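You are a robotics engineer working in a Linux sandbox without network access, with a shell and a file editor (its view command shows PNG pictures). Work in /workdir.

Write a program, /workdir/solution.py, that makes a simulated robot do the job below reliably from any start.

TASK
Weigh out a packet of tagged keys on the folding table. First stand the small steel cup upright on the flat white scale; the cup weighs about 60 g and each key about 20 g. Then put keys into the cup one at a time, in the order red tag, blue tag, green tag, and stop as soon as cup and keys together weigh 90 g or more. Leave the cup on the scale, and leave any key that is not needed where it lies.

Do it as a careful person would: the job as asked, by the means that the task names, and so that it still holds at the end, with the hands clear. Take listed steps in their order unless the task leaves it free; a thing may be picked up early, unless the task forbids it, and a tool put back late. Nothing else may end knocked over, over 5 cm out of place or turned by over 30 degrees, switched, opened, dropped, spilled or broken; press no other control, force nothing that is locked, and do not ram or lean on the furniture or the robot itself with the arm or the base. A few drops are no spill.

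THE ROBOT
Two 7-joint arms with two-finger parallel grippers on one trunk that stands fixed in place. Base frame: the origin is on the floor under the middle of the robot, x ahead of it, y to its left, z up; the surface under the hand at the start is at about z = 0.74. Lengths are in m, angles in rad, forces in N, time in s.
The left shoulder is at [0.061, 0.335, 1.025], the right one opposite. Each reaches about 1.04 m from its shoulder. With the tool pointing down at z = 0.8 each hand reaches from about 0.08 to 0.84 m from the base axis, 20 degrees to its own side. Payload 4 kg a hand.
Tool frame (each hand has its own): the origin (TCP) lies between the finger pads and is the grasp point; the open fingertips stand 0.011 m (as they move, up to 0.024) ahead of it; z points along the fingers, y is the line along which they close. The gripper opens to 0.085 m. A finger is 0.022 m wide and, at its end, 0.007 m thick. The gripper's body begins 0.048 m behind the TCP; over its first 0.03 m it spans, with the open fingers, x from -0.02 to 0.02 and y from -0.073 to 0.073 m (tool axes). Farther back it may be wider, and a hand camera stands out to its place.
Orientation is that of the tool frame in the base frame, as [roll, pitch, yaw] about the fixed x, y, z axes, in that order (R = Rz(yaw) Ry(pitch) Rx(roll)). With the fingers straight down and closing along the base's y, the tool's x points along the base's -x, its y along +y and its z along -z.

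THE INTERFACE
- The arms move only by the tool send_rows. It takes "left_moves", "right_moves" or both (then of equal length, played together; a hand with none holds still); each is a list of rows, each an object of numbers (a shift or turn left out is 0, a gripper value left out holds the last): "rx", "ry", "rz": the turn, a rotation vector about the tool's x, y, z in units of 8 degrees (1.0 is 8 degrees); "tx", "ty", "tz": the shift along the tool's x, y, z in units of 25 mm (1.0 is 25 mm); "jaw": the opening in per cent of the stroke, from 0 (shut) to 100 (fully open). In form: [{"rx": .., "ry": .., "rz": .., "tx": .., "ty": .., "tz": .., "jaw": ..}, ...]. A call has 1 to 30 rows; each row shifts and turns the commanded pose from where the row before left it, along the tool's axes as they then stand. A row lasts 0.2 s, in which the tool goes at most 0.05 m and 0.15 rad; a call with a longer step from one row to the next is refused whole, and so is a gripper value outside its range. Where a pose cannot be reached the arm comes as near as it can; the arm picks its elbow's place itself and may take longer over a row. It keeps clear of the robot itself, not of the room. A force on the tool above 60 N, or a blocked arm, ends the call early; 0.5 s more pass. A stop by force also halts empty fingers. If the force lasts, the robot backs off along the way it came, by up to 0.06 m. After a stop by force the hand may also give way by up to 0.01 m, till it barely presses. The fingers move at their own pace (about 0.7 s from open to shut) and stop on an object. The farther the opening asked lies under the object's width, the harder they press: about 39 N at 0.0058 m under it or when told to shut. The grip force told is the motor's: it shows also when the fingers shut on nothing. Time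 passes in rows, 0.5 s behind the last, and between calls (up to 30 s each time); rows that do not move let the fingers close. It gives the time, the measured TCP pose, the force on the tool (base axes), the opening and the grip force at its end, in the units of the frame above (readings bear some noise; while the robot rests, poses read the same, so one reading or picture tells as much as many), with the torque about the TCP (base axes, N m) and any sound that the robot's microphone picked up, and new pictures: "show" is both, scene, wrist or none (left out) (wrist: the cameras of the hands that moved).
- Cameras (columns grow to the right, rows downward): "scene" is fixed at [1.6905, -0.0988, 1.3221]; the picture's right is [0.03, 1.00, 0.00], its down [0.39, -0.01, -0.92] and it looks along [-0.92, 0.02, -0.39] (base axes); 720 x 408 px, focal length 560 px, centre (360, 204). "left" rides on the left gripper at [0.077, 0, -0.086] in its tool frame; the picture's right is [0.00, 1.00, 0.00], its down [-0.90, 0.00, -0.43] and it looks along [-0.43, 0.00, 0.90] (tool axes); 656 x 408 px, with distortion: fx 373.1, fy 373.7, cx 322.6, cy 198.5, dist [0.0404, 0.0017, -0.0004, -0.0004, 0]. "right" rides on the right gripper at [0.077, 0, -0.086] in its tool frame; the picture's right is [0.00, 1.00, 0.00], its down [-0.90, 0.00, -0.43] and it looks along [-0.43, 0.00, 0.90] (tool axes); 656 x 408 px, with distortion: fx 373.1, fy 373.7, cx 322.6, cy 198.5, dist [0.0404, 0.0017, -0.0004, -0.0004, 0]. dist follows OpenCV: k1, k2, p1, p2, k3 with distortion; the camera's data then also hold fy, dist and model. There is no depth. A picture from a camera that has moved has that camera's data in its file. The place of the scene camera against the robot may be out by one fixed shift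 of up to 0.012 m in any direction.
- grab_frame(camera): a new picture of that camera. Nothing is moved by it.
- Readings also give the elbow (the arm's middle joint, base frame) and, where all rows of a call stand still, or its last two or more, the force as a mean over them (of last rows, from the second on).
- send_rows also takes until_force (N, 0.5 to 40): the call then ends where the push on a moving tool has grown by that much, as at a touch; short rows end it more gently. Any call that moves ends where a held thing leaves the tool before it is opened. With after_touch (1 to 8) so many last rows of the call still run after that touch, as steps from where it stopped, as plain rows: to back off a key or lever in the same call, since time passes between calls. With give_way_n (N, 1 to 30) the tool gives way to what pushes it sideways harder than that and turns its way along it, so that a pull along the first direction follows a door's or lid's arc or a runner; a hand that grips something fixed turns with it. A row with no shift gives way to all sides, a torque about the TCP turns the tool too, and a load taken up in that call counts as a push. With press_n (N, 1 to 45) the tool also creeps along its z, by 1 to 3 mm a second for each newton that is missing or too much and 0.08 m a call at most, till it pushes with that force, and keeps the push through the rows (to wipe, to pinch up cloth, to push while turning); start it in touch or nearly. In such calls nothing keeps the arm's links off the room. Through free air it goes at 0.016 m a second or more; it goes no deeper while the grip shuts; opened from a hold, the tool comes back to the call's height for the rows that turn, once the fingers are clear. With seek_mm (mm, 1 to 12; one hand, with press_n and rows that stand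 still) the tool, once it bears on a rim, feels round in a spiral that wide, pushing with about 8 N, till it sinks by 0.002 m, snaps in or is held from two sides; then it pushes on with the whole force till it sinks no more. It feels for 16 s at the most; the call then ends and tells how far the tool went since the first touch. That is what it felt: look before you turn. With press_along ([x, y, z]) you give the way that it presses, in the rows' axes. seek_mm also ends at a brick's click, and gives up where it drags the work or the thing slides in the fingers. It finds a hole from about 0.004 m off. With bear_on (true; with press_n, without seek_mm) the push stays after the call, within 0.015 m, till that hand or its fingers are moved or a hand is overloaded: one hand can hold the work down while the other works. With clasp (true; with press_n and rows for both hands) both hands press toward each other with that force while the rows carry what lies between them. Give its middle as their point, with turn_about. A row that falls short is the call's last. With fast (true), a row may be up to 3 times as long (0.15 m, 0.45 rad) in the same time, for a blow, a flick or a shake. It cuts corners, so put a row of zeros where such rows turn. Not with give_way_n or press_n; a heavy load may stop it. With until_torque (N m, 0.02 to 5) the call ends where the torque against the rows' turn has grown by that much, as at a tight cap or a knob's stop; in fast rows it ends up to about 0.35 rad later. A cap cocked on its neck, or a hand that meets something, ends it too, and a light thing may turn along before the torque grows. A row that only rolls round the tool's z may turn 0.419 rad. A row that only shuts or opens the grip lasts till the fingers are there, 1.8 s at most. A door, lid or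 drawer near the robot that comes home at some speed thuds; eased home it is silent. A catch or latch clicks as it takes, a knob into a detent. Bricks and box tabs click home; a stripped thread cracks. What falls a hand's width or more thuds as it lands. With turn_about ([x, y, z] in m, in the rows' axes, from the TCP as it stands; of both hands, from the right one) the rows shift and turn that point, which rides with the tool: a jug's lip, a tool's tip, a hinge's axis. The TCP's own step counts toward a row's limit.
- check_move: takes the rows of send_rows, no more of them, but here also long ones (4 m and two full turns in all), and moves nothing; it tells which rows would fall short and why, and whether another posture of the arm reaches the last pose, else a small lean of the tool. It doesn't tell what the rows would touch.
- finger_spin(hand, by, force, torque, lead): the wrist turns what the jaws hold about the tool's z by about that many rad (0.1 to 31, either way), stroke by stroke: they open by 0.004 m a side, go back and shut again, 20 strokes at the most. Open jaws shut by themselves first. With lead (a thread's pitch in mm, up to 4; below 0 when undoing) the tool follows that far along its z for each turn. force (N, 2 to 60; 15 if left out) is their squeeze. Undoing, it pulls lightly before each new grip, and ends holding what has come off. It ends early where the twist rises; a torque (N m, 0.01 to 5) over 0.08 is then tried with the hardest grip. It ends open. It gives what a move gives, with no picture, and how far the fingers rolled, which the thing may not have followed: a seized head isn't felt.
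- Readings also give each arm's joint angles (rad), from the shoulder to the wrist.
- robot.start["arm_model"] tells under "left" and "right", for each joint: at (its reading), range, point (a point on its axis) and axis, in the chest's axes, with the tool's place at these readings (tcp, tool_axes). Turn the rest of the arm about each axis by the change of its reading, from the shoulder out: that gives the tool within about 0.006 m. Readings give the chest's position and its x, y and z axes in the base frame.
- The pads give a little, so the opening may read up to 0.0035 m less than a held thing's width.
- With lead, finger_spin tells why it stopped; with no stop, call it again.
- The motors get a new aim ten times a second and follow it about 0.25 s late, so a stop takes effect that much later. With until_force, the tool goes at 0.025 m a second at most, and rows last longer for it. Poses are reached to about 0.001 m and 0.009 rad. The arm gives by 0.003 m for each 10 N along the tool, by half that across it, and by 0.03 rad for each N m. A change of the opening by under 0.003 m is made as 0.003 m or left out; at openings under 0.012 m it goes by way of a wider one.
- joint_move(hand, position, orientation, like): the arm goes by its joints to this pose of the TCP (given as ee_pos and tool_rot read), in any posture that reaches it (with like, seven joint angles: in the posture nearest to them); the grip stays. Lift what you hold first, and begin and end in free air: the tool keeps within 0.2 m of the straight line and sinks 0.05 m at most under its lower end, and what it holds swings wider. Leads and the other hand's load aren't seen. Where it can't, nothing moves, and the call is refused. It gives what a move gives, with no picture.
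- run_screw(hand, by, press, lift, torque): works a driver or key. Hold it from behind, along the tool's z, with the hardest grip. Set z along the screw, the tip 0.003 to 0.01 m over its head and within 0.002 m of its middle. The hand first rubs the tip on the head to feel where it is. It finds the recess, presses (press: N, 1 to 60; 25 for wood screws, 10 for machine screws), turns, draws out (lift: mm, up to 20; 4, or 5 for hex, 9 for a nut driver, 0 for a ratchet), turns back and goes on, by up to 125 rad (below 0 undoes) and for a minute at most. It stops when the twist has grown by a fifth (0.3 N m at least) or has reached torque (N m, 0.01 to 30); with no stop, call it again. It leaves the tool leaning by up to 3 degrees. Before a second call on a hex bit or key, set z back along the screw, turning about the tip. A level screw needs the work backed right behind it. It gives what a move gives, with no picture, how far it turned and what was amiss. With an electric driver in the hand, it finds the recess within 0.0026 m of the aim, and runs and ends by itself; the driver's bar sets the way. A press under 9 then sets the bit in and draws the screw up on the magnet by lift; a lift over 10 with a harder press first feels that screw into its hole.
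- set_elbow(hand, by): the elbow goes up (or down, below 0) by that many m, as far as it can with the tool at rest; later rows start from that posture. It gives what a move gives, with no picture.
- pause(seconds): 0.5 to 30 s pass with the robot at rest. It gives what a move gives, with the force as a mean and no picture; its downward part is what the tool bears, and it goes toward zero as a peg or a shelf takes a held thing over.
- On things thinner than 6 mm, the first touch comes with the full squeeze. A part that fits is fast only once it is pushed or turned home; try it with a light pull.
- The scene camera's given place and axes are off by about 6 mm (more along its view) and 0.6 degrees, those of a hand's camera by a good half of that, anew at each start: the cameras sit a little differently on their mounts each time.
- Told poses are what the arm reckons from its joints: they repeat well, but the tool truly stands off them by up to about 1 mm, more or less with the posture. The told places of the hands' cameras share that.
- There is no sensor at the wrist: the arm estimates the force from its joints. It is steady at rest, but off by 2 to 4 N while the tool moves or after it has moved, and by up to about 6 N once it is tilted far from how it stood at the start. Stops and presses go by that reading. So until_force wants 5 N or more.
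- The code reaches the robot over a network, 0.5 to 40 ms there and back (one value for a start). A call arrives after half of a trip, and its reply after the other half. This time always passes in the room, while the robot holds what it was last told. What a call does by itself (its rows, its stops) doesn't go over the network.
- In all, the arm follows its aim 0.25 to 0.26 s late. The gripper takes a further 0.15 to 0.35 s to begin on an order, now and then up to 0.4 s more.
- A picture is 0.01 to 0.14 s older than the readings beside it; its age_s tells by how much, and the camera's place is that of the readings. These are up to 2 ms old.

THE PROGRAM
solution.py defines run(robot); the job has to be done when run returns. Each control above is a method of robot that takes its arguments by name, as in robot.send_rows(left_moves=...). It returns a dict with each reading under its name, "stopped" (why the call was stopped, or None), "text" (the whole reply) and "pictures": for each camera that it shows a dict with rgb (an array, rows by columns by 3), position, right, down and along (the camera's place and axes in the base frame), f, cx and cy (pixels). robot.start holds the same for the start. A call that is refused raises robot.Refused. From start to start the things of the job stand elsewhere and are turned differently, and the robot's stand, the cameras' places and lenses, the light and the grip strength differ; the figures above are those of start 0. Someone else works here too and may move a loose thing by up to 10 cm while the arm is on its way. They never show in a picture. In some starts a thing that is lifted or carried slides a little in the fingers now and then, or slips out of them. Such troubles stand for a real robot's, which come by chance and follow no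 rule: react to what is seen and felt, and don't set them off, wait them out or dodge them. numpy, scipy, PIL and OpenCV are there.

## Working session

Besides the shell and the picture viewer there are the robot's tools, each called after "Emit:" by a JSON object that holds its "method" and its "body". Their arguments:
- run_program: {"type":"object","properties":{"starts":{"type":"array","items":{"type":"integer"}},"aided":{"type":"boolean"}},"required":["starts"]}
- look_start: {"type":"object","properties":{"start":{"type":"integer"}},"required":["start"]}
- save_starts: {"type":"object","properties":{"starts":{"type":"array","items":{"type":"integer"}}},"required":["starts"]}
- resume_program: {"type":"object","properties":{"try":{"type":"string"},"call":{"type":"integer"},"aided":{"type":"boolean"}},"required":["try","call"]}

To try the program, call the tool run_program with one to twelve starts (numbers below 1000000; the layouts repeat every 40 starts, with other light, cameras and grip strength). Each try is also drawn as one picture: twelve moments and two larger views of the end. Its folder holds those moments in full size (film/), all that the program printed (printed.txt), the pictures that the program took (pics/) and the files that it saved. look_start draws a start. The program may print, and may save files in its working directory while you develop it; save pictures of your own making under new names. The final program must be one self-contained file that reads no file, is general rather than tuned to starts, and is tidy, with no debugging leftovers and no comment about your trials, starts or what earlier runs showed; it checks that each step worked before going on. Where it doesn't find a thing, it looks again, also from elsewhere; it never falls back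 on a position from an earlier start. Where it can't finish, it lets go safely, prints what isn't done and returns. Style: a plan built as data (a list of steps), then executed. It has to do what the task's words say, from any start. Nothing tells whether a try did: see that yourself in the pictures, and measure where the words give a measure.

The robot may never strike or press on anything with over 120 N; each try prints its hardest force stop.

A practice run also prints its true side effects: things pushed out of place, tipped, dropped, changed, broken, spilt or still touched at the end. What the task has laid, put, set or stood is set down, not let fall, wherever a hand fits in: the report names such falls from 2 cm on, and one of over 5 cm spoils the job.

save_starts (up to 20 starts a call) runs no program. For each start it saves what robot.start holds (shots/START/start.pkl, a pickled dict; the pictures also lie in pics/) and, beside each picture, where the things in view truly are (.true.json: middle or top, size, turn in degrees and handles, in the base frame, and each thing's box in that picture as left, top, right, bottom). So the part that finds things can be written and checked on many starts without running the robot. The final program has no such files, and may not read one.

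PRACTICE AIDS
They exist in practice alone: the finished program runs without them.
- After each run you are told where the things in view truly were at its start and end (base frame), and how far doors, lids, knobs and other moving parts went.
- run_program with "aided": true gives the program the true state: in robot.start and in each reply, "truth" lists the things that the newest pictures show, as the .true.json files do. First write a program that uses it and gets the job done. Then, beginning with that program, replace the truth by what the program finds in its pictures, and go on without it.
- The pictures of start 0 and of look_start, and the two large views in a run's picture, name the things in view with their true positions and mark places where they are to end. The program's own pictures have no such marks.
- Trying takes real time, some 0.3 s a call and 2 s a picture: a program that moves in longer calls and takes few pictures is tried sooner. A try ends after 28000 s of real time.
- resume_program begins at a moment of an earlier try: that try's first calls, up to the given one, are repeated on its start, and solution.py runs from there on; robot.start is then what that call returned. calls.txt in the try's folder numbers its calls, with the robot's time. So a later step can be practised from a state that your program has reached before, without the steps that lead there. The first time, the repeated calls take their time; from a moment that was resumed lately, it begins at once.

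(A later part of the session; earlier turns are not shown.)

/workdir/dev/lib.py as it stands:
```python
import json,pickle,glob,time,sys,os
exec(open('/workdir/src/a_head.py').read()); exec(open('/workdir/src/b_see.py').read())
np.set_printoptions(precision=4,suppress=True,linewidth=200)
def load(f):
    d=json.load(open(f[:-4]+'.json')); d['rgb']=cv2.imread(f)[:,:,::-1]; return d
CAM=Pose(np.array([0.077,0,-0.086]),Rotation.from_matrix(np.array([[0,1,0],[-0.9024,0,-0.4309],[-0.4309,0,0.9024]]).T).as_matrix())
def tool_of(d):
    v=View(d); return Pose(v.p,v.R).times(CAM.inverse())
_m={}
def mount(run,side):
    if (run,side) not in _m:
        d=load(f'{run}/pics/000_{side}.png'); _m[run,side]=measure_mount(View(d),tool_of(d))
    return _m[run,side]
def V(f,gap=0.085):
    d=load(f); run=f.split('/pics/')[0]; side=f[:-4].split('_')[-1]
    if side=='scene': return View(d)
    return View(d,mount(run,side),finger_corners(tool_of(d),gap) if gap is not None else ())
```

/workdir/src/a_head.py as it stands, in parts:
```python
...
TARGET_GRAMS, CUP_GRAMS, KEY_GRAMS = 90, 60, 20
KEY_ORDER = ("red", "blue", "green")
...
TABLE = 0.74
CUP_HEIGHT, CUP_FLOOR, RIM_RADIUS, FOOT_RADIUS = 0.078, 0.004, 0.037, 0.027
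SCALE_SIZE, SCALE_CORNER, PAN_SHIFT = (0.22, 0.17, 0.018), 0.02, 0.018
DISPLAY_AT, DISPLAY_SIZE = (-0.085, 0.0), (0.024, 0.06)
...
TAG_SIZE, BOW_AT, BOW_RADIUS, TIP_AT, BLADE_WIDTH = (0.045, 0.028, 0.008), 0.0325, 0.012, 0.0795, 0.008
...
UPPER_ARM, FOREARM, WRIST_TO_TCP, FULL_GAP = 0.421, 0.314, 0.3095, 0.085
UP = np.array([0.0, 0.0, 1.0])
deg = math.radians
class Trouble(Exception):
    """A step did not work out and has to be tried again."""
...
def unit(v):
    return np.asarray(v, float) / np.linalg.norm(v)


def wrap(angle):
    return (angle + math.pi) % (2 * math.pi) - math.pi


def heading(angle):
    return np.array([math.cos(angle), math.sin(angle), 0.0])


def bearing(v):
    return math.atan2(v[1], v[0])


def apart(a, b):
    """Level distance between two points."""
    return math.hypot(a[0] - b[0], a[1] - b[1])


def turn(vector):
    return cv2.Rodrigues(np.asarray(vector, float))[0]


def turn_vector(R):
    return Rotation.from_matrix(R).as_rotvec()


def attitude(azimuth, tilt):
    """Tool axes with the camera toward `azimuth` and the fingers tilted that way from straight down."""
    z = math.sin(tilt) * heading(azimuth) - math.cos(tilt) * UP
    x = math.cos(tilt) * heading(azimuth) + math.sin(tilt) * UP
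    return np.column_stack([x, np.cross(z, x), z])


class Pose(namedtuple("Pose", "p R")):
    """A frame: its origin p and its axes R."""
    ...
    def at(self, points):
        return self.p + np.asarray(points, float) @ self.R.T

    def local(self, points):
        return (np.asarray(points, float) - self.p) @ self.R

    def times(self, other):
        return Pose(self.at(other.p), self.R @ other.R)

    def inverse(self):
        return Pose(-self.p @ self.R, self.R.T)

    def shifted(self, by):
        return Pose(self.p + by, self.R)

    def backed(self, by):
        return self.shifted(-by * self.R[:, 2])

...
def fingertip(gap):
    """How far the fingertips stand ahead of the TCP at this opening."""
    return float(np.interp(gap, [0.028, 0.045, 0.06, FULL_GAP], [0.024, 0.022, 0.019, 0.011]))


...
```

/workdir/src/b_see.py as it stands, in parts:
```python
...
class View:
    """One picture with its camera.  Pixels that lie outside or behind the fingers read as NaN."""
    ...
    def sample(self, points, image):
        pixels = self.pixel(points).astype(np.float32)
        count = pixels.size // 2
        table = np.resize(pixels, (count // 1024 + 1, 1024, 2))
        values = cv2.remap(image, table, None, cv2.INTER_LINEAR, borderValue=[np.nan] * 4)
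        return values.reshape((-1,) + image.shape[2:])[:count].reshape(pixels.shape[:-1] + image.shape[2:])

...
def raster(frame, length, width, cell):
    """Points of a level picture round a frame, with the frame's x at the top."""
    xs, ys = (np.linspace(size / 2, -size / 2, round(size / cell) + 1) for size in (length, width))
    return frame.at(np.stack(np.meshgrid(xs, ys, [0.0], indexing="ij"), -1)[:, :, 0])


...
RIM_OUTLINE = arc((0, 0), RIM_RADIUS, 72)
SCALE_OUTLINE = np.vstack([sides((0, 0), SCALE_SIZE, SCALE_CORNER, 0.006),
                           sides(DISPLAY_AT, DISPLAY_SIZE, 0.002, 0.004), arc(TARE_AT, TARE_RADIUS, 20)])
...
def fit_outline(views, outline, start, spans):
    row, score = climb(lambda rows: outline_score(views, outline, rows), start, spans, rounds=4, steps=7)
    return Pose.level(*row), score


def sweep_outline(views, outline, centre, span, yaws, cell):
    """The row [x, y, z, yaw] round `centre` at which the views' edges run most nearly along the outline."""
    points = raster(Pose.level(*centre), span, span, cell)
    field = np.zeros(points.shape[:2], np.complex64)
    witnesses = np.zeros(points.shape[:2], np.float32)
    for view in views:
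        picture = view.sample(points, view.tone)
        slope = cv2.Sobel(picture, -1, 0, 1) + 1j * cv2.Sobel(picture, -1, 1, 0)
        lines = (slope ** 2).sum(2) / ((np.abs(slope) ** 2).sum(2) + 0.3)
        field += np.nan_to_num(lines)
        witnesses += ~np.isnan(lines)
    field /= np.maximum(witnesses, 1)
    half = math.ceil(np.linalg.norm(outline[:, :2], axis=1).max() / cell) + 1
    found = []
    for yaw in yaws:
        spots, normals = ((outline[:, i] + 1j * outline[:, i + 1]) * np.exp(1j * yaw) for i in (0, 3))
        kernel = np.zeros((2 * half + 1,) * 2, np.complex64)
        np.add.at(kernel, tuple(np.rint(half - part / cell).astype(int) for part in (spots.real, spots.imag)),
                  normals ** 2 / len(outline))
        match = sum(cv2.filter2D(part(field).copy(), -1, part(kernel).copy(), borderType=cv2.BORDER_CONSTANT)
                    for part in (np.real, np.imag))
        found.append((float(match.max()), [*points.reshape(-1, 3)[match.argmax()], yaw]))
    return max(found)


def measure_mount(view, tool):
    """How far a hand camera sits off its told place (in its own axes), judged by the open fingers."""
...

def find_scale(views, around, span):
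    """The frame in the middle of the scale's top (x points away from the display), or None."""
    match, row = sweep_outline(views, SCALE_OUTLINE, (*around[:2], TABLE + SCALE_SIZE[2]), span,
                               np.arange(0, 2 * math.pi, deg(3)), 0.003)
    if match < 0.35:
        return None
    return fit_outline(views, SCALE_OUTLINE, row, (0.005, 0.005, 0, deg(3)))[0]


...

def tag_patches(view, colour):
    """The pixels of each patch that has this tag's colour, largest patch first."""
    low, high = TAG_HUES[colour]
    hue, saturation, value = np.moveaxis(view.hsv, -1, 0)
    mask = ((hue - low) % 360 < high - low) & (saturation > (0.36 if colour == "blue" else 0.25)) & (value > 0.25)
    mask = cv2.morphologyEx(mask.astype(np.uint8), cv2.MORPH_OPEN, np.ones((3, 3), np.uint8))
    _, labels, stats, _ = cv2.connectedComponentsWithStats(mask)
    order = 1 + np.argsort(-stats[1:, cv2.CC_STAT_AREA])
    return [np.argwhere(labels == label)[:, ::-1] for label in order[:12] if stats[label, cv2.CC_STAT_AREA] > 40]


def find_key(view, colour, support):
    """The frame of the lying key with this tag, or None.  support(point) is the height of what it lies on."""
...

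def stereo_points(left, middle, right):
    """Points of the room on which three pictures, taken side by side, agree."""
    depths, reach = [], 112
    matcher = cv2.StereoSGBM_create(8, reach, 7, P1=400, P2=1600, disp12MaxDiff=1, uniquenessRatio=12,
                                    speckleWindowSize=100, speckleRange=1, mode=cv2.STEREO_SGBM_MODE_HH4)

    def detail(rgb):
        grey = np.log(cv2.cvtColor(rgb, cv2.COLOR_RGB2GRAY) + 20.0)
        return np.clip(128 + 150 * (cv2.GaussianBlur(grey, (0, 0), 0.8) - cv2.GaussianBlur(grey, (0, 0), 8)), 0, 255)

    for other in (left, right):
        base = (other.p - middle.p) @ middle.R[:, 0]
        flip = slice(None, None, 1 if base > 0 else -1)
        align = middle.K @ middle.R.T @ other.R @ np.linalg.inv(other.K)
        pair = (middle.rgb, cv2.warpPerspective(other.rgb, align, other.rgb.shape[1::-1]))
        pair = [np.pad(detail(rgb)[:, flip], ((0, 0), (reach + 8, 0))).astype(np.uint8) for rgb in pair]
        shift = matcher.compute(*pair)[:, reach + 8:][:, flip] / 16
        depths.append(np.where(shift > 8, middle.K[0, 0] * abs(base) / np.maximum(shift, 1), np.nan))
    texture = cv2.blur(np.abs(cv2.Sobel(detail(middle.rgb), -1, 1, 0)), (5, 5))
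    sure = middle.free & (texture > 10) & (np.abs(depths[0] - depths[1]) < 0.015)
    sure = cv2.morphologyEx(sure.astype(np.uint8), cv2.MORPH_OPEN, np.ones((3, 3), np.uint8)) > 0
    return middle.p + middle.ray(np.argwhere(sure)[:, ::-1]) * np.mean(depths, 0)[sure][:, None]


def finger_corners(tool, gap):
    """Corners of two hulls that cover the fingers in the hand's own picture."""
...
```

```bash
cd /workdir && python3 - <<'E'
s=open('src/b_see.py').read()
old=s[s.index('def find_scale('):s.index('def tag_patches(')]
new='''def typical(views, points):
    """The median hue, saturation and value that the views show at these points (NaN if none shows them)."""
    values = np.vstack([view.sample(points, view.hsv).reshape(-1, 3) for view in views])
    values = values[~np.isnan(values[:, 0])]
    return np.median(values, 0) if len(values) else np.full(3, np.nan)


def find_scale(views, around, span):
    """The frame in the middle of the scale's top (x points away from the display), or None."""
    match, row = sweep_outline(views, SCALE_OUTLINE, (*around[:2], TABLE + SCALE_SIZE[2]), span,
                               np.arange(0, 2 * math.pi, deg(3)), 0.003)
    scale, _ = fit_outline(views, SCALE_OUTLINE, row, (0.005, 0.005, 0, deg(3)))
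    _, saturation, value = typical(views, scale.at(SCALE_OUTLINE[:, :3] * 0.85))
    return scale if match > 0.45 and saturation < 0.3 and value > 0.4 else None


def find_cup(views, around, span, levels, slack=0.0):
    """The middle of the upright cup's rim, sought within `slack` of the given heights, or None."""
    match, row = max(sweep_outline(views, RIM_OUTLINE, (*around[:2], z), span, [0.0], 0.002) for z in levels)
    rim, _ = fit_outline(views, RIM_OUTLINE, row, (0.004, 0.004, slack, 0))
    _, saturation, _ = typical(views, rim.at(RIM_OUTLINE[:, :3] * 0.85))
    return rim.p if match > 0.55 and saturation < 0.42 else None


'''
s=s.replace(old,new)
s=s.replace("lines = (slope ** 2).sum(2) / ((np.abs(slope) ** 2).sum(2) + 0.3)","lines = (slope ** 2).sum(2) * (1 / ((np.abs(slope) ** 2).sum(2) + 0.3))")
s=s.replace('''def stereo_points(''','''DIGIT_ROWS = """
..++#++... ....++.... ..++++.... ..+++++... .....++... .+++++++.. ..+++++... .++++++++. ..+++++... ..++#++...
.+#####+.. ..+###+... .######+.. .######+.. ....###+.. .#######+. .+#####+.. +########+ .#######+. .#######+.
+##++###+. .#####+... +###+###+. +##++###+. ...+###+.. +##++++... +###+###+. .+++++###+ +##+++##+. +###++##+.
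+##...##+. .++.##+... +#+..+##+. +++..+##+. ..+####+.. +##+...... ###...+... .....+##+. +##...###. +##+..+##+
###...###. ....##+... .....+##+. .....+##+. ..+####+.. +##++++... ###+...... .....###.. +##+.+##+. +##+..+##+
###...###. ....##+... ....+###+. ...+###+.. .+##++#+.. +#######+. #######+.. ....+##+.. .#######.. +##+..###+
###...###. ....##+... ...+###+.. ..+####+.. +#++++#+.. +###++###+ ########+. ...+##+... .+#####+.. .########+
###...###. ....##+... ..+###+... ....+###+. +#+.+##+.. ......###+ ###..+##+. ...+##+... +##+++##+. .+#######+
###...###. ....##+... .+##+..... .....+###. #########+ ......+##+ ###...###. ...###.... ###...###+ .....++##+
+##...##+. ....##+... +##+...... +#+..+###+ +########+ +++...###+ ###..+##+. ..+##+.... ###...###+ .++..+##+.
+##++###.. .+++###++. +####++++. +###+###+. ....++#+.. +#######+. +###+###+. ..+##+.... ###+++###. .###+###+.
.+#####+.. .########. +#######+. .+#####+.. .....+#+.. .+#####+.. .+#####+.. ..+##..... +#######+. .+#####+..
..++++.... .......... .......... ...+++.... .......... ...+++.... ..++++.... ...+...... ..+++++... ...+++....
"""
DIGITS = [np.array([[".+#".index(mark) / 2 for mark in row] for row in glyph], np.float32)
          for glyph in zip(*(line.split() for line in DIGIT_ROWS.strip().splitlines()))]


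def read_display(view, scale):
    """The grams on the display, which reads like '60 g' in letters of even pitch, or None."""
    points = raster(scale.times(Pose.level(*DISPLAY_AT, 0)), 0.022, 0.057, 0.00025)
    grey = np.exp(view.sample(points, view.tone)).mean(2)
    dark, light = np.percentile(grey, [3, 80])
    if not light > 1.3 * dark:
        return None
    ink = np.clip((light - grey) / (light - dark), 0, 1).astype(np.float32)
    columns = np.flatnonzero((ink > 0.5).sum(0) > 2)
    width = columns[-1] - columns[0]
    count = 1 + int(width > 138) + int(width > 180)
    pitch = 46.5 if count < 3 else 44.2
    ink, number = np.pad(ink, 20), 0
    for place in range(count):
        left = max(0, round(20 + columns[-1] - (1.5 + count - place) * pitch - 7))
        cell = ink[14:98, left:left + round(pitch) + 14]
        shapes = (cv2.resize(digit, (round(pitch * 1.03), round(pitch * 1.4))) for digit in DIGITS)
        scores = [cv2.matchTemplate(cell, shape, cv2.TM_CCOEFF_NORMED).max() for shape in shapes]
        if max(scores) < 0.7:
            return None
        number = 10 * number + int(np.argmax(scores))
    return number


def stereo_points(''')
open('src/b_see.py','w').write(s)
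E
cat > src/c_move.py <<'E'
# ---------------------------------------------------------------- free space

# Bodies are arrays of balls, rows [x, y, z, radius].

def mirrored(balls):
    return np.vstack([balls, np.multiply(balls, [1, -1, 1, 1])])


def finger_balls(gap):
    half, tip = gap / 2, fingertip(gap)
    return mirrored([(x, half + 0.0037, tip - back, 0.0037)
                     for x in (-0.0073, 0, 0.0073) for back in (0.004, 0.011, 0.018, 0.026, 0.034)])


def hand_balls(gap):
    half, tip = gap / 2, fingertip(gap)
    knuckles = [(x, half + out, tip - back, radius) for x in (-0.007, 0.007)
                for out, back, radius in ((0.009, 0.028, 0.005), (0.012, 0.042, 0.008), (0.016, 0.06, 0.013))]
    palm = [(0, 0.022, -0.068, 0.022), (0, 0.048, -0.072, 0.024), (0.055, 0.028, -0.165, 0.028)]
    trunk = [(0, 0, z, 0.046) for z in np.arange(-0.105, -0.33, -0.04)]
    return np.vstack([mirrored(knuckles + palm), trunk, [(0.083, 0, -0.098, 0.03)]])


KEY_BALLS = np.vstack([mirrored([(x, 0.01, 0.004, 0.004) for x in (-0.0185, -0.006, 0.006, 0.0185)]),
                       mirrored([(BOW_AT, 0.009, 0.002, 0.003)]),
                       [(x, 0, 0.002, 0.003) for x in np.linspace(0.028, TIP_AT - 0.003, 8)]])
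CUP_BALLS = np.array([(*(heading(deg(a)) * (radius - 0.005) + UP * z), 0.005) for a in range(0, 360, 30)
                      for radius, z in ((RIM_RADIUS, -0.005), (FOOT_RADIUS, 0.005 - CUP_HEIGHT))])
NO_BALLS = np.zeros((0, 4))


def placed(frame, balls):
    return np.hstack([frame.at(balls[:, :3]), balls[:, 3:]])


def box_distance(points, centre, size, corner=0.0):
    over = np.abs(points - centre) - np.divide(size, 2)
    flat = np.linalg.norm(np.maximum(over[:, :2] + corner, 0), axis=1) - corner
    return np.hypot(np.maximum(flat, 0), np.maximum(over[:, 2], 0))


class Room:
    """What is known to be on the table."""

    def __init__(self):
        self.scale = None
        self.cup = None
        self.keys = {}
        self.clutter = cKDTree([(0, 0, -1)])

    @property
    def pan(self):
        return self.scale.at((PAN_SHIFT, 0, 0))

    def over_scale(self, point, border=0.0):
        return bool((np.abs(self.scale.local(point)[:2]) < np.divide(SCALE_SIZE[:2], 2) + border).all())

    def support(self, point):
        return self.scale.p[2] if self.over_scale(point) else TABLE

    def set_clutter(self, points):
        """Take these points, other than the cup's, as the tops of solid things that are to be left alone."""
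        points = points[points[:, 2] > TABLE + 0.03]
        if self.cup is not None:
            points = points[np.linalg.norm((points - self.cup)[:, :2], axis=1) > RIM_RADIUS + 0.018]
        cells, counts = np.unique(np.rint(points / 0.008), axis=0, return_counts=True)
        tops = cells[counts >= 8] * 0.008
        columns = np.vstack([tops - UP * drop for drop in np.arange(0, 0.3, 0.016)] + [(0, 0, -1)])
        self.clutter = cKDTree(np.unique(columns.round(3), axis=0))

    def clearance(self, balls, ignore=()):
        """The least distance between the balls and anything that is not named in `ignore`."""
        points = balls[:, :3]
        gaps = [self.clutter.query(points, distance_upper_bound=0.15)[0]]
        if "table" not in ignore:
            gaps.append(points[:, 2] - TABLE)
        if self.scale is not None and "scale" not in ignore:
            gaps.append(box_distance(self.scale.local(points), (0, 0, -SCALE_SIZE[2] / 2), SCALE_SIZE, SCALE_CORNER))
        if self.cup is not None and "cup" not in ignore:
            spots = np.column_stack([np.linalg.norm((points - self.cup)[:, :2], axis=1) - RIM_RADIUS + 0.0015,
                                     points[:, 2] - self.cup[2] + 0.0015])
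            wall = np.array([FOOT_RADIUS - RIM_RADIUS, -CUP_HEIGHT])
            along = np.clip(spots @ wall / (wall @ wall), 0, 1)
            gaps.append(np.linalg.norm(spots - along[:, None] * wall, axis=1) - 0.0015)
        for colour, key in self.keys.items():
            if colour not in ignore:
                spots = key.local(points)
                gaps += [box_distance(spots, (0, 0, 0.004), TAG_SIZE),
                         box_distance(spots, (BOW_AT, 0, 0.002), (0.024, 0.024, 0.004), BOW_RADIUS),
                         box_distance(spots, (TIP_AT - 0.02, 0, 0.002), (0.04, BLADE_WIDTH, 0.004))]
        return float((np.min(gaps, 0) - balls[:, 3]).min())


# ---------------------------------------------------------------- the hands

class Hand:
    """One arm with its gripper and camera."""

    def __init__(self, robot, side, room, readings):
        self.robot, self.side, self.room, self.readings = robot, side, room, readings
        model = robot.start["arm_model"][side]
        self.shoulder = np.add(robot.start["chest position"], model["point"][1])
        self.spin_sign = -np.sign(np.dot(model["axis"][6], model["tool_axes"][2]))
        self.base_sign = np.sign(model["axis"][0][2])
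        plain = View(robot.start["pictures"][side])
        self.mount_error = measure_mount(plain, self.pose)
        self.camera = self.pose.inverse().times(Pose(plain.p, plain.R))
        self.load, self.load_balls = None, NO_BALLS

    def reading(self, name):
        return self.readings[f"{self.side}_{name}"]

    @property
    def pose(self):
        return Pose(np.array(self.reading("ee_pos")), Rotation.from_euler("xyz", self.reading("tool_rot")).as_matrix())

    @property
    def gap(self):
        return self.reading("finger_gap")

    def look(self):
        picture = self.robot.grab_frame(camera=self.side)["pictures"][self.side]
        return View(picture, self.mount_error, finger_corners(self.pose, self.gap))

    def facing(self, target, distance, azimuth, tilt):
        """The tool pose from which the camera looks straight at the target."""
        R = attitude(azimuth, tilt)
        return Pose(target - R @ (self.camera.p + distance * self.camera.R[:, 2]), R)

    def outward(self, point):
        return bearing(point - self.shoulder)

    def swing_and_roll(self, pose):
        """The fingers' lean from straight down, as a turn vector, and the camera's roll from facing outward."""
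        axis = np.cross(-UP, pose.R[:, 2])
        swing = axis / max(np.linalg.norm(axis), 1e-9) * math.acos(np.clip(-pose.R[2, 2], -1, 1))
        return swing, wrap(bearing(turn(-swing) @ pose.R[:, 0]) - self.outward(pose.p))

    def forearm(self, pose):
        """Elbow and wrist for this tool pose with the elbow up, or None where the arm cannot hold it."""
        wrist = pose.backed(WRIST_TO_TCP).p
        span = np.linalg.norm(wrist - self.shoulder)
        if not 0.3 < span < UPPER_ARM + FOREARM - 0.012:
            return None
        line = (wrist - self.shoulder) / span
        along = (UPPER_ARM ** 2 - FOREARM ** 2 + span ** 2) / (2 * span)
        elbow = self.shoulder + along * line + math.sqrt(UPPER_ARM ** 2 - along ** 2) * unit(UP - line[2] * line)
        return (elbow, wrist) if unit(wrist - elbow) @ pose.R[:, 2] > math.cos(1.95) else None

    def clearance(self, poses, gap, ignore=(), load=NO_BALLS):
        """The least room round the arm, hand and load at these poses; below 0 where one is out of reach."""
        body, limbs = np.vstack([hand_balls(gap), load]), []
        for pose in poses:
            joints = self.forearm(pose)
            if joints is None:
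                return -1.0
            limbs += [placed(pose, body), np.hstack([np.linspace(*joints, 6), np.full((6, 1), 0.05)])]
        return self.room.clearance(np.vstack(limbs), ignore)

    def sweep(self, corners):
        """Poses, 0.02 m and 0.1 rad apart, from the present pose through the corners, never winding up the wrist."""
        last = self.pose
        swing, roll = self.swing_and_roll(last)
        joints = self.reading("joint angles")
        wound = self.spin_sign * (joints[6] + joints[4] * math.cos(joints[5]))
        roll, poses = wound + wrap(roll - wound), []
        for corner in corners:
            new_swing, new_roll = self.swing_and_roll(corner)
            if abs(wrap(new_roll - roll)) < deg(30) and abs(roll + wrap(new_roll - roll)) < deg(200):
                new_roll = roll + wrap(new_roll - roll)
            angle = np.linalg.norm(new_swing - swing) + abs(new_roll - roll)
            count = max(1, math.ceil(max(np.linalg.norm(corner.p - last.p) / 0.02, angle / 0.1)))
            for part in np.arange(1, count + 1) / count:
                p = last.p + part * (corner.p - last.p)
                R = turn(swing + part * (new_swing - swing)) @ attitude(
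                    self.outward(p) + roll + part * (new_roll - roll), 0)
                reach = p - WRIST_TO_TCP * R[:, 2] - self.shoulder
                excess = np.linalg.norm(reach) - (UPPER_ARM + FOREARM - 0.015)
                poses.append(Pose(p - unit(reach * [1, 1, 0]) * 1.15 * max(excess, 0) * (part < 1), R))
            last, swing, roll = corner, new_swing, new_roll
        return poses

    def send(self, rows, **options):
        """Play rows; returns why they were stopped, if they were."""
        for first in range(0, len(rows), 30):
            self.readings.update(self.robot.send_rows(**{f"{self.side}_moves": rows[first:first + 30]}, **options))
            if self.readings["stopped"]:
                break
        return self.readings["stopped"]

    def follow(self, poses, pace=0.02, **options):
        rows, last = [], self.pose
        for pose in poses:
            step = last.inverse().times(pose)
            spin = turn_vector(step.R)
            count = max(1, math.ceil(max(np.linalg.norm(step.p) / (pace * 1.05), np.linalg.norm(spin) / 0.12)))
            for i in range(count):
                values = (*(turn(-spin * i / count) @ step.p / count / 0.025), *(spin / count / deg(8)))
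                rows.append(dict(zip(("tx", "ty", "tz", "rx", "ry", "rz"), map(float, values))))
            last = pose
        return self.send(rows, **options)

    def miss(self, goal):
        return np.linalg.norm(self.pose.p - goal.p) + 0.1 * np.linalg.norm(turn_vector(self.pose.R.T @ goal.R))

    def run_to(self, poses, pace=0.02):
        """Follow the poses and make sure of the last one."""
        for _ in range(3):
            stopped = self.follow(poses, pace)
            if stopped:
                raise Trouble(f"the {self.side} hand was {stopped}")
            if not 0.003 < self.miss(poses[-1]) < 0.03:
                break
            poses = poses[-1:]
        if self.miss(poses[-1]) > 0.008:
            raise Trouble(f"the {self.side} hand fell short of its place")

    def travel(self, goal, margin=0.025):
        """Go to the goal by the lowest way that is clear of everything known."""
        start = self.pose
        load, ignore = np.vstack([finger_balls(self.gap), self.load_balls]), (self.load,)
        ends = min(self.clearance([pose], self.gap, ignore, load) for pose in (start, goal))
        ways = []
        for level in [None, *(max(start.p[2], goal.p[2]) + np.arange(0, 0.3, 0.02))]:
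            corners = [] if level is None else [end.shifted(UP * (level - end.p[2])) for end in (start, goal)]
            poses = self.sweep([pose for pose in corners if min(np.linalg.norm(pose.p - end.p) for end in (start, goal)) > 0.002] + [goal])
            ways.append((self.clearance(poses, self.gap, ignore, load), poses))
            if ways[-1][0] >= min(margin, max(ends, 0.004)) - 0.002:
                return self.run_to(poses, 0.02 if self.load else 0.04)
        room, poses = max(ways, key=lambda way: way[0])
        if room < 0.002:
            raise Trouble(f"the {self.side} hand has no clear way")
        return self.run_to(poses)

    def feel(self, goal, pace=0.003, force=6):
        """Creep toward the goal; True if something was touched on the way."""
        stopped = self.follow([goal], pace, until_force=force)
        if stopped and "as was asked" not in stopped:
            raise Trouble(f"the {self.side} hand was {stopped}")
        return bool(stopped)

    def set_gap(self, gap):
        if abs(gap - self.gap) > 0.003:
            self.send([{"jaw": min(100.0, 100 * gap / FULL_GAP)}])

    def grip(self, name, least, most):
        """Shut the fingers on a thing whose width lies between the bounds."""
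        self.send([{"jaw": 0}])
        if not least < self.gap < most:
            raise Trouble(f"the fingers shut to {self.gap:.3f} m, not on the {name}")

    def take_posture(self, goal):
        """Go by the joints to a pose in free air, ending with the elbow up and the wrist unwound."""
        like = [self.base_sign * self.outward(goal.p), 0.5, 0.0, 1.4, 0.0, 1.0, 0.0]
        self.readings.update(self.robot.joint_move(
            hand=self.side, position=goal.p.tolist(), like=[float(angle) for angle in like],
            orientation=Rotation.from_matrix(goal.R).as_euler("xyz").tolist()))


E
cat > src/d_job.py <<'E'
# ---------------------------------------------------------------- choosing grips

KeyGrip = namedtuple("KeyGrip", "cost hand hold gap")


def key_in_cup(room, azimuth, lean, height, aside=0.0):
    """A key's frame with its tip `height` over the cup's floor and its tag leaning toward `azimuth`."""
    x = -math.cos(lean) * UP - math.sin(lean) * heading(azimuth)
    y = heading(azimuth - math.pi / 2)
    tip = room.cup + UP * (CUP_FLOOR - CUP_HEIGHT + height) - heading(azimuth) * 0.04 * math.sin(lean) + y * aside
    R = np.column_stack([x, y, np.cross(x, y)])
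    return Pose(tip - R @ (TIP_AT, 0, 0.002), R)


def plan_release(hand, hold, colour):
    """(cost, entry pose, release pose) of the best way to stand a held key in the cup, or None."""
    room, options = hand.room, []
    for turned, lean in itertools.product((0, -15, 15, -30, 30), (20, 12, 4)):
        azimuth = hand.outward(room.cup) + deg(turned)
        for height in np.arange(0.004, 0.03, 0.003):
            key = key_in_cup(room, azimuth, deg(lean), height)
            release = key.times(hold)
            entry = release.shifted(UP * (CUP_HEIGHT + 0.012 - height) + heading(azimuth) * 0.012)
            poses = [release.shifted((entry.p - release.p) * part) for part in (0, 0.25, 1)]
            if abs(hand.swing_and_roll(release)[1]) > deg(100):
                break
            space = hand.clearance(poses, 0.038, (colour,), finger_balls(0.038))
            if space > 0.004:
                fall = height + 0.05 * (math.cos(deg(lean)) - math.cos(deg(36)))
                options.append((100 * fall + abs(turned) / 60, entry, release))
            if space > 0.004 or space == -1:
                break
    return min(options, key=lambda option: option[0], default=None)


def key_grips(hands, colour):
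    """The grips that can take the lying key by its tag's sides, best first.  `hold` is the tool in the key's frame."""
    room, grips = hands[0].room, []
    key = room.keys[colour]
    for hand, tilt, side, flipped in itertools.product(hands, (10, 0, 20, -10, -20, 35, -35, 50, -50), (0, 5, -5), (0, 1)):
        R = turn((deg(side), 0, 0)) @ (attitude(0, deg(tilt)) if flipped else attitude(math.pi, -deg(tilt)))
        for along, gap in itertools.product((-0.009, -0.004, 0.001, 0.006), (0.044, 0.037)):
            lowest = placed(Pose(np.zeros(3), R), finger_balls(TAG_SIZE[1]))
            centre = R @ (0, 0, fingertip(TAG_SIZE[1]) - 0.004)
            hold = Pose(np.array([along - centre[0], -centre[1], 0.001 - (lowest[:, 2] - lowest[:, 3]).min()]), R)
            pose = key.times(hold)
            poses = [pose, pose.shifted(UP * 0.03), pose.shifted(UP * 0.065)]
            roll = abs(hand.swing_and_roll(pose)[1])
            if roll > deg(180 if hand.side == "left" else 150):
                break
            space = hand.clearance(poses, gap, (colour,))
            if space == -1:
                break
            under = ("table", colour) + (("scale",) if room.over_scale(key.p) else ())
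            fingers = room.clearance(placed(pose, finger_balls(gap)), under)
            if space > 0.004 and fingers > 0.001:
                cost = (abs(tilt - 8) / 15 + abs(side) / 4 + 60 * (along + 0.009) + 60 * (0.044 - gap) + 5 * flipped
                        + 150 * max(0.02 - space, 0) + 600 * max(0.004 - fingers, 0)
                        + max(roll - deg(165), 0) * 4 + (hand.side == "right"))
                grips.append(KeyGrip(cost, hand, hold, gap))
    return sorted(grips, key=lambda grip: grip.cost)


def plan_cup(hands):
    """(hand, grasp pose, pose on the pan) for the roomiest way to move the upright cup, or None."""
    room, options = hands[0].room, []
    for hand, tilt, azimuth in itertools.product(hands, (45, 35, 55), range(-80, 81, 10)):
        grasp = Pose(room.cup - UP * 0.022, attitude(deg(azimuth), deg(tilt)))
        place = Pose(room.pan + UP * (CUP_HEIGHT - 0.022), attitude(hand.outward(room.pan), deg(tilt)))
        poses = [grasp, grasp.backed(0.04), grasp.backed(0.08), grasp.shifted(UP * 0.07), place, place.shifted(UP * 0.06)]
        space = hand.clearance(poses, FULL_GAP, ("cup",))
        fingers = room.clearance(placed(grasp, finger_balls(FULL_GAP)), ("cup",))
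        if min(space, fingers) > 0.003:
            skew = abs(wrap(deg(azimuth) - hand.outward(room.cup)))
            cost = skew + abs(tilt - 45) / 30 + 60 * max(0.035 - space, 0) + 60 * max(0.012 - fingers, 0)
            options.append((cost, hand, grasp, place))
    return min(options, key=lambda option: option[0])[1:] if options else None


# ---------------------------------------------------------------- the job

class Job:
    def __init__(self, robot):
        self.robot, self.room, readings = robot, Room(), dict(robot.start)
        self.hands = [Hand(robot, side, self.room, readings) for side in ("left", "right")]
        self.left, self.right = self.hands
        self.active = None
        self.grams, self.packed = 0, []

    def park(self, hand):
        rest = hand.shoulder + (0.3, 0, 0.09)
        hand.travel(Pose(rest, attitude(0, 0)))

    def use(self, hand):
        """Make room for this hand."""
        if self.active not in (None, hand):
            self.park(self.active)
        self.active = hand
        return hand

    def view_from(self, target, distance, hands=None):
        """A picture of the target from above, by the hand at work if it can reach."""
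        for hand in hands or sorted(self.hands, key=lambda hand: hand is not self.active):
            for tilt, turned in itertools.product((33, 42, 52, 62), (0, -25, 25)):
                pose = hand.facing(target, distance, hand.outward(target) + deg(turned), deg(tilt))
                if hand.clearance([pose], FULL_GAP, load=finger_balls(FULL_GAP)) > 0.02:
                    self.use(hand).travel(pose)
                    hand.set_gap(FULL_GAP)
                    return hand.look()
        raise Trouble("no hand can look there")

    def unfold(self):
        for hand in self.hands:
            hand.run_to([hand.pose.shifted(UP * max(1.13 - hand.pose.p[2], 0))])
        self.left.take_posture(Pose(self.left.shoulder + (0.3, 0, 0.09), attitude(0, 0)))
        self.right.take_posture(Pose(np.array([0.58, -0.26, 1.15]), attitude(0, deg(25))))
        self.active = self.right

    def survey(self):
        hand, views, points = self.use(self.right), [], []
        for x, y, z, way in ((0.58, -0.22, 1.15, 1), (0.74, -0.17, 1.11, -1)):
            three = []
            for side in (-1, 0, 1):
                hand.run_to([Pose(np.array([x, y + 0.04 * side * way, z]), attitude(0, deg(25)))], 0.04)
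                three.append(hand.look())
            views += three
            points.append(stereo_points(*three))
        self.room.scale = find_scale(views, (0.72, -0.12), 0.8)
        self.room.cup = find_cup(views, (0.72, -0.12), 0.8, TABLE + CUP_HEIGHT + np.array([0.003, 0.014]), 0.007)
        if self.room.scale is None or self.room.cup is None:
            raise Trouble("the scale or the cup is not in view")
        self.room.set_clutter(np.vstack(points))
        for view in views[::-1]:
            self.note_keys(view)

    def note_keys(self, view):
        found = {colour: find_key(view, colour, self.room.support) for colour in KEY_ORDER if colour not in self.packed}
        found = {colour: key for colour, key in found.items() if key is not None}
        self.room.keys.update(found)
        return found

    def inspect(self):
        room = self.room
        view = self.view_from(room.scale.at((-0.02, 0, 0.03)), 0.25)
        room.scale = find_scale([view], room.scale.p, 0.45)
        room.cup = find_cup([view], room.pan, 0.25, [room.pan[2] + CUP_HEIGHT])
        self.grams = read_display(view, room.scale)
        print("inspect", room.scale.p, room.cup, self.grams)

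    def stand_cup(self):
        room = self.room
        for _ in range(4):
            hand, grasp, place = plan_cup(self.hands)
            self.use(hand).set_gap(FULL_GAP)
            hand.travel(grasp.backed(0.075))
            before = room.cup
            cup = find_cup([hand.look()], before, 0.36, [before[2]], 0.005)
            print("cup", before, cup)
            if cup is None:
                raise Trouble("cup is gone")
            room.cup = cup
            if apart(cup, before) < 0.012:
                break
        grasp = Pose(room.cup - UP * 0.022, grasp.R)
        hand.run_to([grasp.backed(0.06), grasp.backed(0.05)])
        hand.run_to([grasp], 0.01)
        hand.grip("cup", 0.062, 0.078)
        hand.load, hand.load_balls = "cup", placed(hand.pose.inverse().times(Pose.level(*room.cup)), CUP_BALLS)
        hand.look()
        hand.run_to([grasp.shifted(UP * 0.03)], 0.01)
        hand.travel(place.shifted(UP * 0.025), 0.02)
        hand.look()
        print("gap", hand.gap, hand.feel(place.shifted(-UP * 0.015), force=5), hand.pose.p - place.p)
        hand.set_gap(FULL_GAP)
        hand.load, hand.load_balls = None, NO_BALLS
        room.cup = room.pan + UP * CUP_HEIGHT
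        hand.run_to([hand.pose.backed(0.075)], 0.01)
        self.inspect()

    def add_key(self, colour):
        room = self.room
        if self.grams >= TARGET_GRAMS:
            return
        for _ in range(4):
            if colour not in room.keys:
                self.note_keys(self.view_from(np.array([0.66, 0.03, TABLE]), 0.36))
            grips = key_grips(self.hands, colour)
            options = [(grip, plan_release(grip.hand, grip.hold, colour)) for grip in grips[:12]]
            grip, release = min((o for o in options if o[1]), key=lambda o: o[0].cost + o[1][0])
            hand, before = self.use(grip.hand), room.keys[colour]
            print(colour, hand.side, round(grip.cost, 2), round(release[0], 2), grip.hold.p, grip.hold.R[:, 2], grip.gap, hand.swing_and_roll(before.times(grip.hold)))
            hand.travel(before.times(grip.hold).shifted(UP * 0.065))
            hand.set_gap(grip.gap)
            key = self.note_keys(hand.look()).get(colour)
            print("key", before.p, before.yaw, key and (key.p, key.yaw))
            if key is None:
                del room.keys[colour]
            elif apart(key.p, before.p) < 0.008 and abs(wrap(key.yaw - before.yaw)) < deg(8):
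                break
        grasp = key.times(grip.hold)
        hand.run_to([grasp.shifted(UP * 0.04), grasp.shifted(UP * 0.012)])
        print("touch", hand.feel(grasp.shifted(-UP * 0.012)), hand.pose.p - grasp.p)
        hand.follow([hand.pose.shifted(UP * 0.0022)])
        hand.grip("tag", 0.022, 0.032)
        hold = key.inverse().times(hand.pose)
        hand.load, hand.load_balls = colour, placed(hold.inverse(), KEY_BALLS)
        del room.keys[colour]
        hand.look()
        away = unit((key.p - room.scale.p) * [1, 1, 0]) * (0.015 if room.over_scale(key.p, 0.03) else 0)
        hand.run_to([hand.pose.shifted(away + UP * 0.001), hand.pose.shifted(away + UP * 0.035)], 0.01)
        _, entry, release = plan_release(hand, hold, colour)
        hand.travel(entry, 0.012)
        hand.look()
        hand.run_to([release.shifted((entry.p - release.p) * 0.35)], 0.012)
        print("gap", hand.gap, hand.feel(release), hand.pose.p - release.p, hand.pose.R[:, 2])
        hand.look()
        self.robot.grab_frame(camera="scene")
        hand.set_gap(0.038)
        hand.load, hand.load_balls = None, NO_BALLS
        hand.run_to([hand.pose.backed(0.02), hand.pose.backed(0.04).shifted(UP * 0.04)], 0.01)
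        self.packed.append(colour)
        self.inspect()

    def withdraw(self):
        self.park(self.active)


PLAN = [(Job.unfold,), (Job.survey,), (Job.stand_cup,), *((Job.add_key, colour) for colour in KEY_ORDER), (Job.withdraw,)]


def run(robot):
    np.set_printoptions(precision=4, suppress=True)
    job = Job(robot)
    for action, *args in PLAN:
        try:
            action(job, *args)
        except Trouble as trouble:
            print("TROUBLE", action.__name__, args, trouble)
            job.active.look()
            robot.grab_frame(camera="scene")
            return
E
cat > dev/build.sh <<'E'
cd /workdir; cat src/a_head.py src/b_see.py src/c_move.py src/d_job.py > solution.py; python3 -m py_compile solution.py
E
sh dev/build.sh; cat > dev/t10.py <<'E'
exec(open('dev/lib.py').read())
fs=sorted(glob.glob('runs/004_start0/pics/*_left.png'))[1:]+['runs/003_start2/pics/031_right.png','runs/003_start2/pics/028_right.png']
for f in fs:
    v=V(f); sc=find_scale([v],(0.83,-0.05),0.4); print(read_display(v,sc),end=' ')
E
python3 dev/t10.py
```

```text
0 98 6 257 258 258 356 355 355 355 457 457 457 456 60 60 
```

Emit:
{"method": "run_program", "body": {"starts": [0]}}

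```text
start 0: the program ran to its end; ended at 32 s after 19 calls; force stops 0; side effects: none; picture: runs/005_start0/film.png
truly, at the start (base frame, m): steel cup middle [0.8, -0.25, 0.787], turned -90.0 degrees; packing scale pan top [0.838, -0.02, 0.758], turned -90.0 degrees; house key with tag middle [0.644, -0.012, 0.744], turned 14.0 degrees; house key with tag middle [0.736, 0.128, 0.744], turned 40.0 degrees; white kettle lid middle [0.603, -0.32, 0.963], turned to -0.0 degrees (shut 0.0, open 82.0); white kettle middle [0.577, -0.31, 0.862], turned 160.0 degrees; white kettle switch middle [0.588, -0.211, 0.786], turned to 0.0 degrees (shut 0.0, open 14.0); house key with tag middle [0.544, 0.03, 0.744], turned -90.0 degrees; kettle base middle [0.607, -0.321, 0.759], turned 160.0 degrees; wicker tray middle [0.67, -0.315, 0.767], turned -90.0 degrees; packing scale tare button middle [0.734, -0.075, 0.759], slid to -0.0 (shut 0.0, open 0.002)
truly, at the end (base frame, m): steel cup middle [0.8, -0.25, 0.787], turned -90.0 degrees; packing scale pan top [0.838, -0.02, 0.758], turned -90.0 degrees; house key with tag middle [0.644, -0.012, 0.744], turned 14.0 degrees; house key with tag middle [0.736, 0.128, 0.744], turned 40.0 degrees; white kettle lid middle [0.603, -0.32, 0.963], turned to -0.0 degrees (shut 0.0, open 82.0); kettle base plug middle [0.75, -0.488, 0.93], turned -180.0 degrees; white kettle middle [0.577, -0.31, 0.862], turned 160.0 degrees; wicker tray middle [0.67, -0.315, 0.767], turned -90.0 degrees; white kettle switch middle [0.588, -0.211, 0.786], turned to 0.0 degrees (shut 0.0, open 14.0); kettle base cord middle [0.698, -0.448, 0.824]; packing scale tare button middle [0.734, -0.075, 0.759], slid to -0.0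 (shut 0.0, open 0.002); root tea box middle [1.008, -0.28, 0.837], turned -83.0 degrees; kettle base middle [0.607, -0.321, 0.759], turned 160.0 degrees; packing scale middle [0.82, -0.02, 0.749], turned -90.0 degrees; root tea box middle [1.011, -0.278, 0.772], turned -83.0 degrees; house key with tag middle [0.544, 0.03, 0.744], turned -90.0 degrees
truly, parts that move: white kettle lid turns from 0 (shut) to 82 (open) degrees: -0 at the start, -0 to -0 on the way, -0 at the end; white kettle switch turns from 0 (shut) to 14 (open) degrees: 0 at the start, 0 to 0 on the way, 0 at the end; packing scale tare button slides from 0 (shut) to 2 (open) mm: -0 at the start, -0 to -0 on the way, -0 at the end
TROUBLE stand_cup [] the right hand was stopped in row 14 (right hand): the arm was blocked (upper arm on something outside); the commanded pose is now the measured one
```

```bash
cd /workdir && cat runs/005_start0/calls.txt | tail -6; ls runs/005_start0/pics/*scene.png
```

```text
14 24.3 s grab_frame
15 25.8 s send_rows
16 25.8 s grab_frame
17 31.9 s send_rows
18 31.9 s grab_frame
19 31.9 s grab_frame
runs/005_start0/pics/000_scene.png
runs/005_start0/pics/023_scene.png
```

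View /workdir/runs/005_start0/film.png

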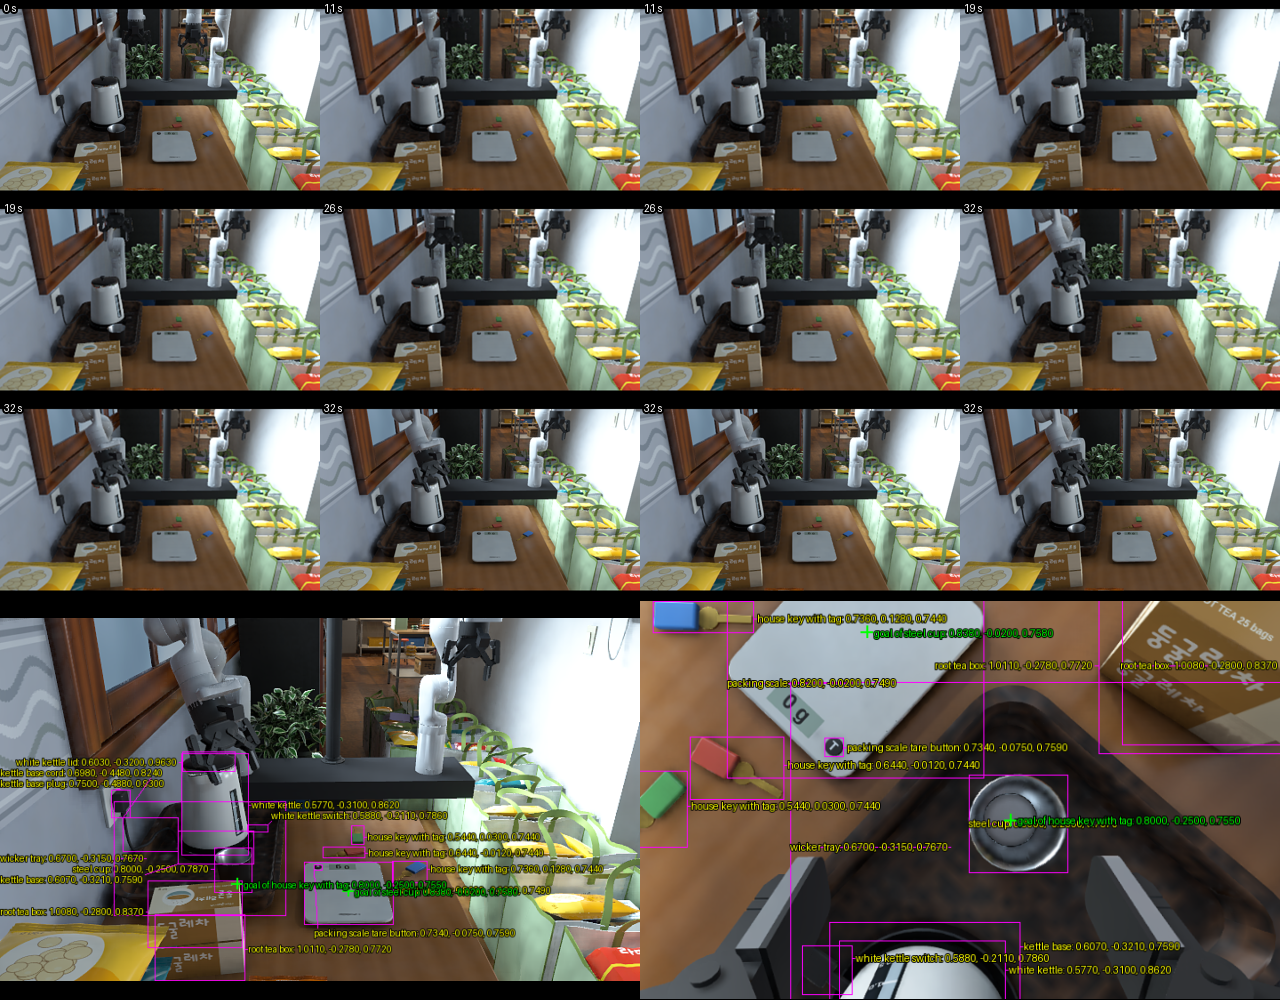

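```bash
cd /workdir && cat > dev/off.py <<'E'
exec(open('/workdir/dev/lib.py').read()); exec(open('/workdir/src/c_move.py').read()); exec(open('/workdir/src/d_job.py').read())
class Fake:
    def __init__(s,n): s.start=pickle.load(open(f'/workdir/shots/{n%40}/start.pkl','rb'))
def job_from(run,n):
    job=Job(Fake(n)); fs=sorted(glob.glob(run+'/pics/*_right.png'))[1:7]; views=[V(f) for f in fs]; r=job.room
    r.scale=find_scale(views,(0.72,-0.12),0.8); r.cup=find_cup(views,(0.72,-0.12),0.8,TABLE+CUP_HEIGHT+np.array([0.003,0.014]),0.007)
    r.set_clutter(np.vstack([stereo_points(*views[:3]),stereo_points(*views[3:])]))
    for v in views[::-1]: job.note_keys(v)
    return job
def hmap(room,zoom=6):
    P=room.clutter.data; H=np.zeros((100,130))
    i=np.rint((1.15-P[:,0])/0.008).astype(int); j=np.rint((0.36-P[:,1])/0.008).astype(int); k=(i>=0)&(i<100)&(j>=0)&(j<130)
    np.maximum.at(H,(i[k],j[k]),P[k,2])
    im=cv2.applyColorMap(np.clip((H-0.74)/0.30*255,0,255).astype(np.uint8),cv2.COLORMAP_TURBO); im[H==0]=0
    return cv2.resize(im,None,fx=zoom,fy=zoom,interpolation=0)
E
cat > dev/t11.py <<'E'
exec(open('dev/off.py').read())
job=job_from('runs/005_start0',0); room=job.room; print(room.scale.p,room.cup,{c:(k.p,k.yaw) for c,k in room.keys.items()})
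cv2.imwrite('view/a.png',hmap(room))
hand=job.right
for tilt in(35,45,55):
  for az in range(-70,50,10):
    g=Pose(room.cup-UP*0.022,attitude(deg(az),deg(tilt))); place = Pose(room.pan + UP * (CUP_HEIGHT - 0.022), attitude(hand.outward(room.pan), deg(tilt)))
    print(tilt,az,np.array([hand.clearance([p],0.085,('cup',)) for p in [g,g.backed(0.04),g.backed(0.08),g.shifted(UP*0.07),place]]),round(room.clearance(placed(g,finger_balls(0.085)),('cup',)),3))
E
python3 dev/t11.py
```

```text
[ 0.8202 -0.0192  0.758 ] [ 0.8005 -0.2485  0.8256] {'blue': (array([0.7173, 0.15  , 0.74  ]), -0.8374688619390966), 'green': (array([0.5722, 0.0308, 0.74  ]), -3.1126447377709856), 'red': (array([0.6379, 0.0177, 0.74  ]), -1.3253951156550257)}
35 -70 [-1.     -1.     -1.     -1.      0.0609] 0.027
35 -60 [0.022  0.0494 0.0735 0.073  0.0609] 0.02
35 -50 [0.0176 0.0503 0.0604 0.0685 0.0609] 0.014
35 -40 [0.0167 0.0533 0.046  0.067  0.0609] 0.008
35 -30 [0.0195 0.0506 0.0353 0.0651 0.0609] 0.004
35 -20 [0.0248 0.0338 0.0313 0.0533 0.0609] 0.006
35 -10 [0.0142 0.0142 0.0142 0.0437 0.0609] 0.009
35 0 [-0.002  -0.002  -0.002   0.0363  0.0609] 0.013
35 10 [-0.0071 -0.0071 -0.0071  0.0342  0.0609] 0.02
35 20 [0.0018 0.0018 0.0018 0.0384 0.0609] 0.028
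35 30 [0.012  0.012  0.012  0.0441 0.0609] 0.036
35 40 [0.0108 0.0108 0.0108 0.0491 0.0609] 0.043
45 -70 [-1.     -1.     -1.     -1.      0.0581] 0.025
45 -60 [0.0189 0.0427 0.0775 0.0721 0.0581] 0.019
45 -50 [0.0145 0.0451 0.0608 0.0649 0.0581] 0.013
45 -40 [0.0141 0.0478 0.0436 0.061  0.0581] 0.008
45 -30 [0.0177 0.0399 0.0268 0.0549 0.0581] 0.005
45 -20 [0.0238 0.025  0.0149 0.0387 0.0581] 0.006
45 -10 [-0.0014 -0.0014 -0.0014  0.0208  0.0581] 0.009
45 0 [-0.0271 -0.0271 -0.0271  0.0065  0.0581] 0.014
45 10 [-0.0383 -0.0383 -0.0383  0.0023  0.0581] 0.021
45 20 [-0.0328 -0.0328 -0.0328  0.0105  0.0581] 0.028
45 30 [-0.0301 -0.0301 -0.0301  0.0161  0.0581] 0.036
45 40 [-0.0261 -0.0261 -0.0261  0.0235  0.0581] 0.044
55 -70 [-1.    -1.    -1.    -1.     0.055] 0.021
55 -60 [0.016  0.036  0.0646 0.072  0.055 ] 0.016
55 -50 [0.0113 0.0398 0.0623 0.0627 0.055 ] 0.012
55 -40 [0.0114 0.0449 0.0436 0.0565 0.055 ] 0.008
55 -30 [0.0157 0.0325 0.0223 0.0486 0.055 ] 0.006
55 -20 [0.0227 0.0168 0.0045 0.0286 0.055 ] 0.005
55 -10 [-0.0047 -0.0047 -0.0047  0.0054  0.055 ] 0.009
55 0 [-0.034  -0.034  -0.034  -0.0183  0.055 ] 0.016
55 10 [-0.0415 -0.0415 -0.0415 -0.0295  0.055 ] 0.022
55 20 [-0.0403 -0.0403 -0.0403 -0.0226  0.055 ] 0.029
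55 30 [-0.0363 -0.0363 -0.0363 -0.0206  0.055 ] 0.037
55 40 [-0.0401 -0.0401 -0.0401 -0.0077  0.055 ] 0.044
```

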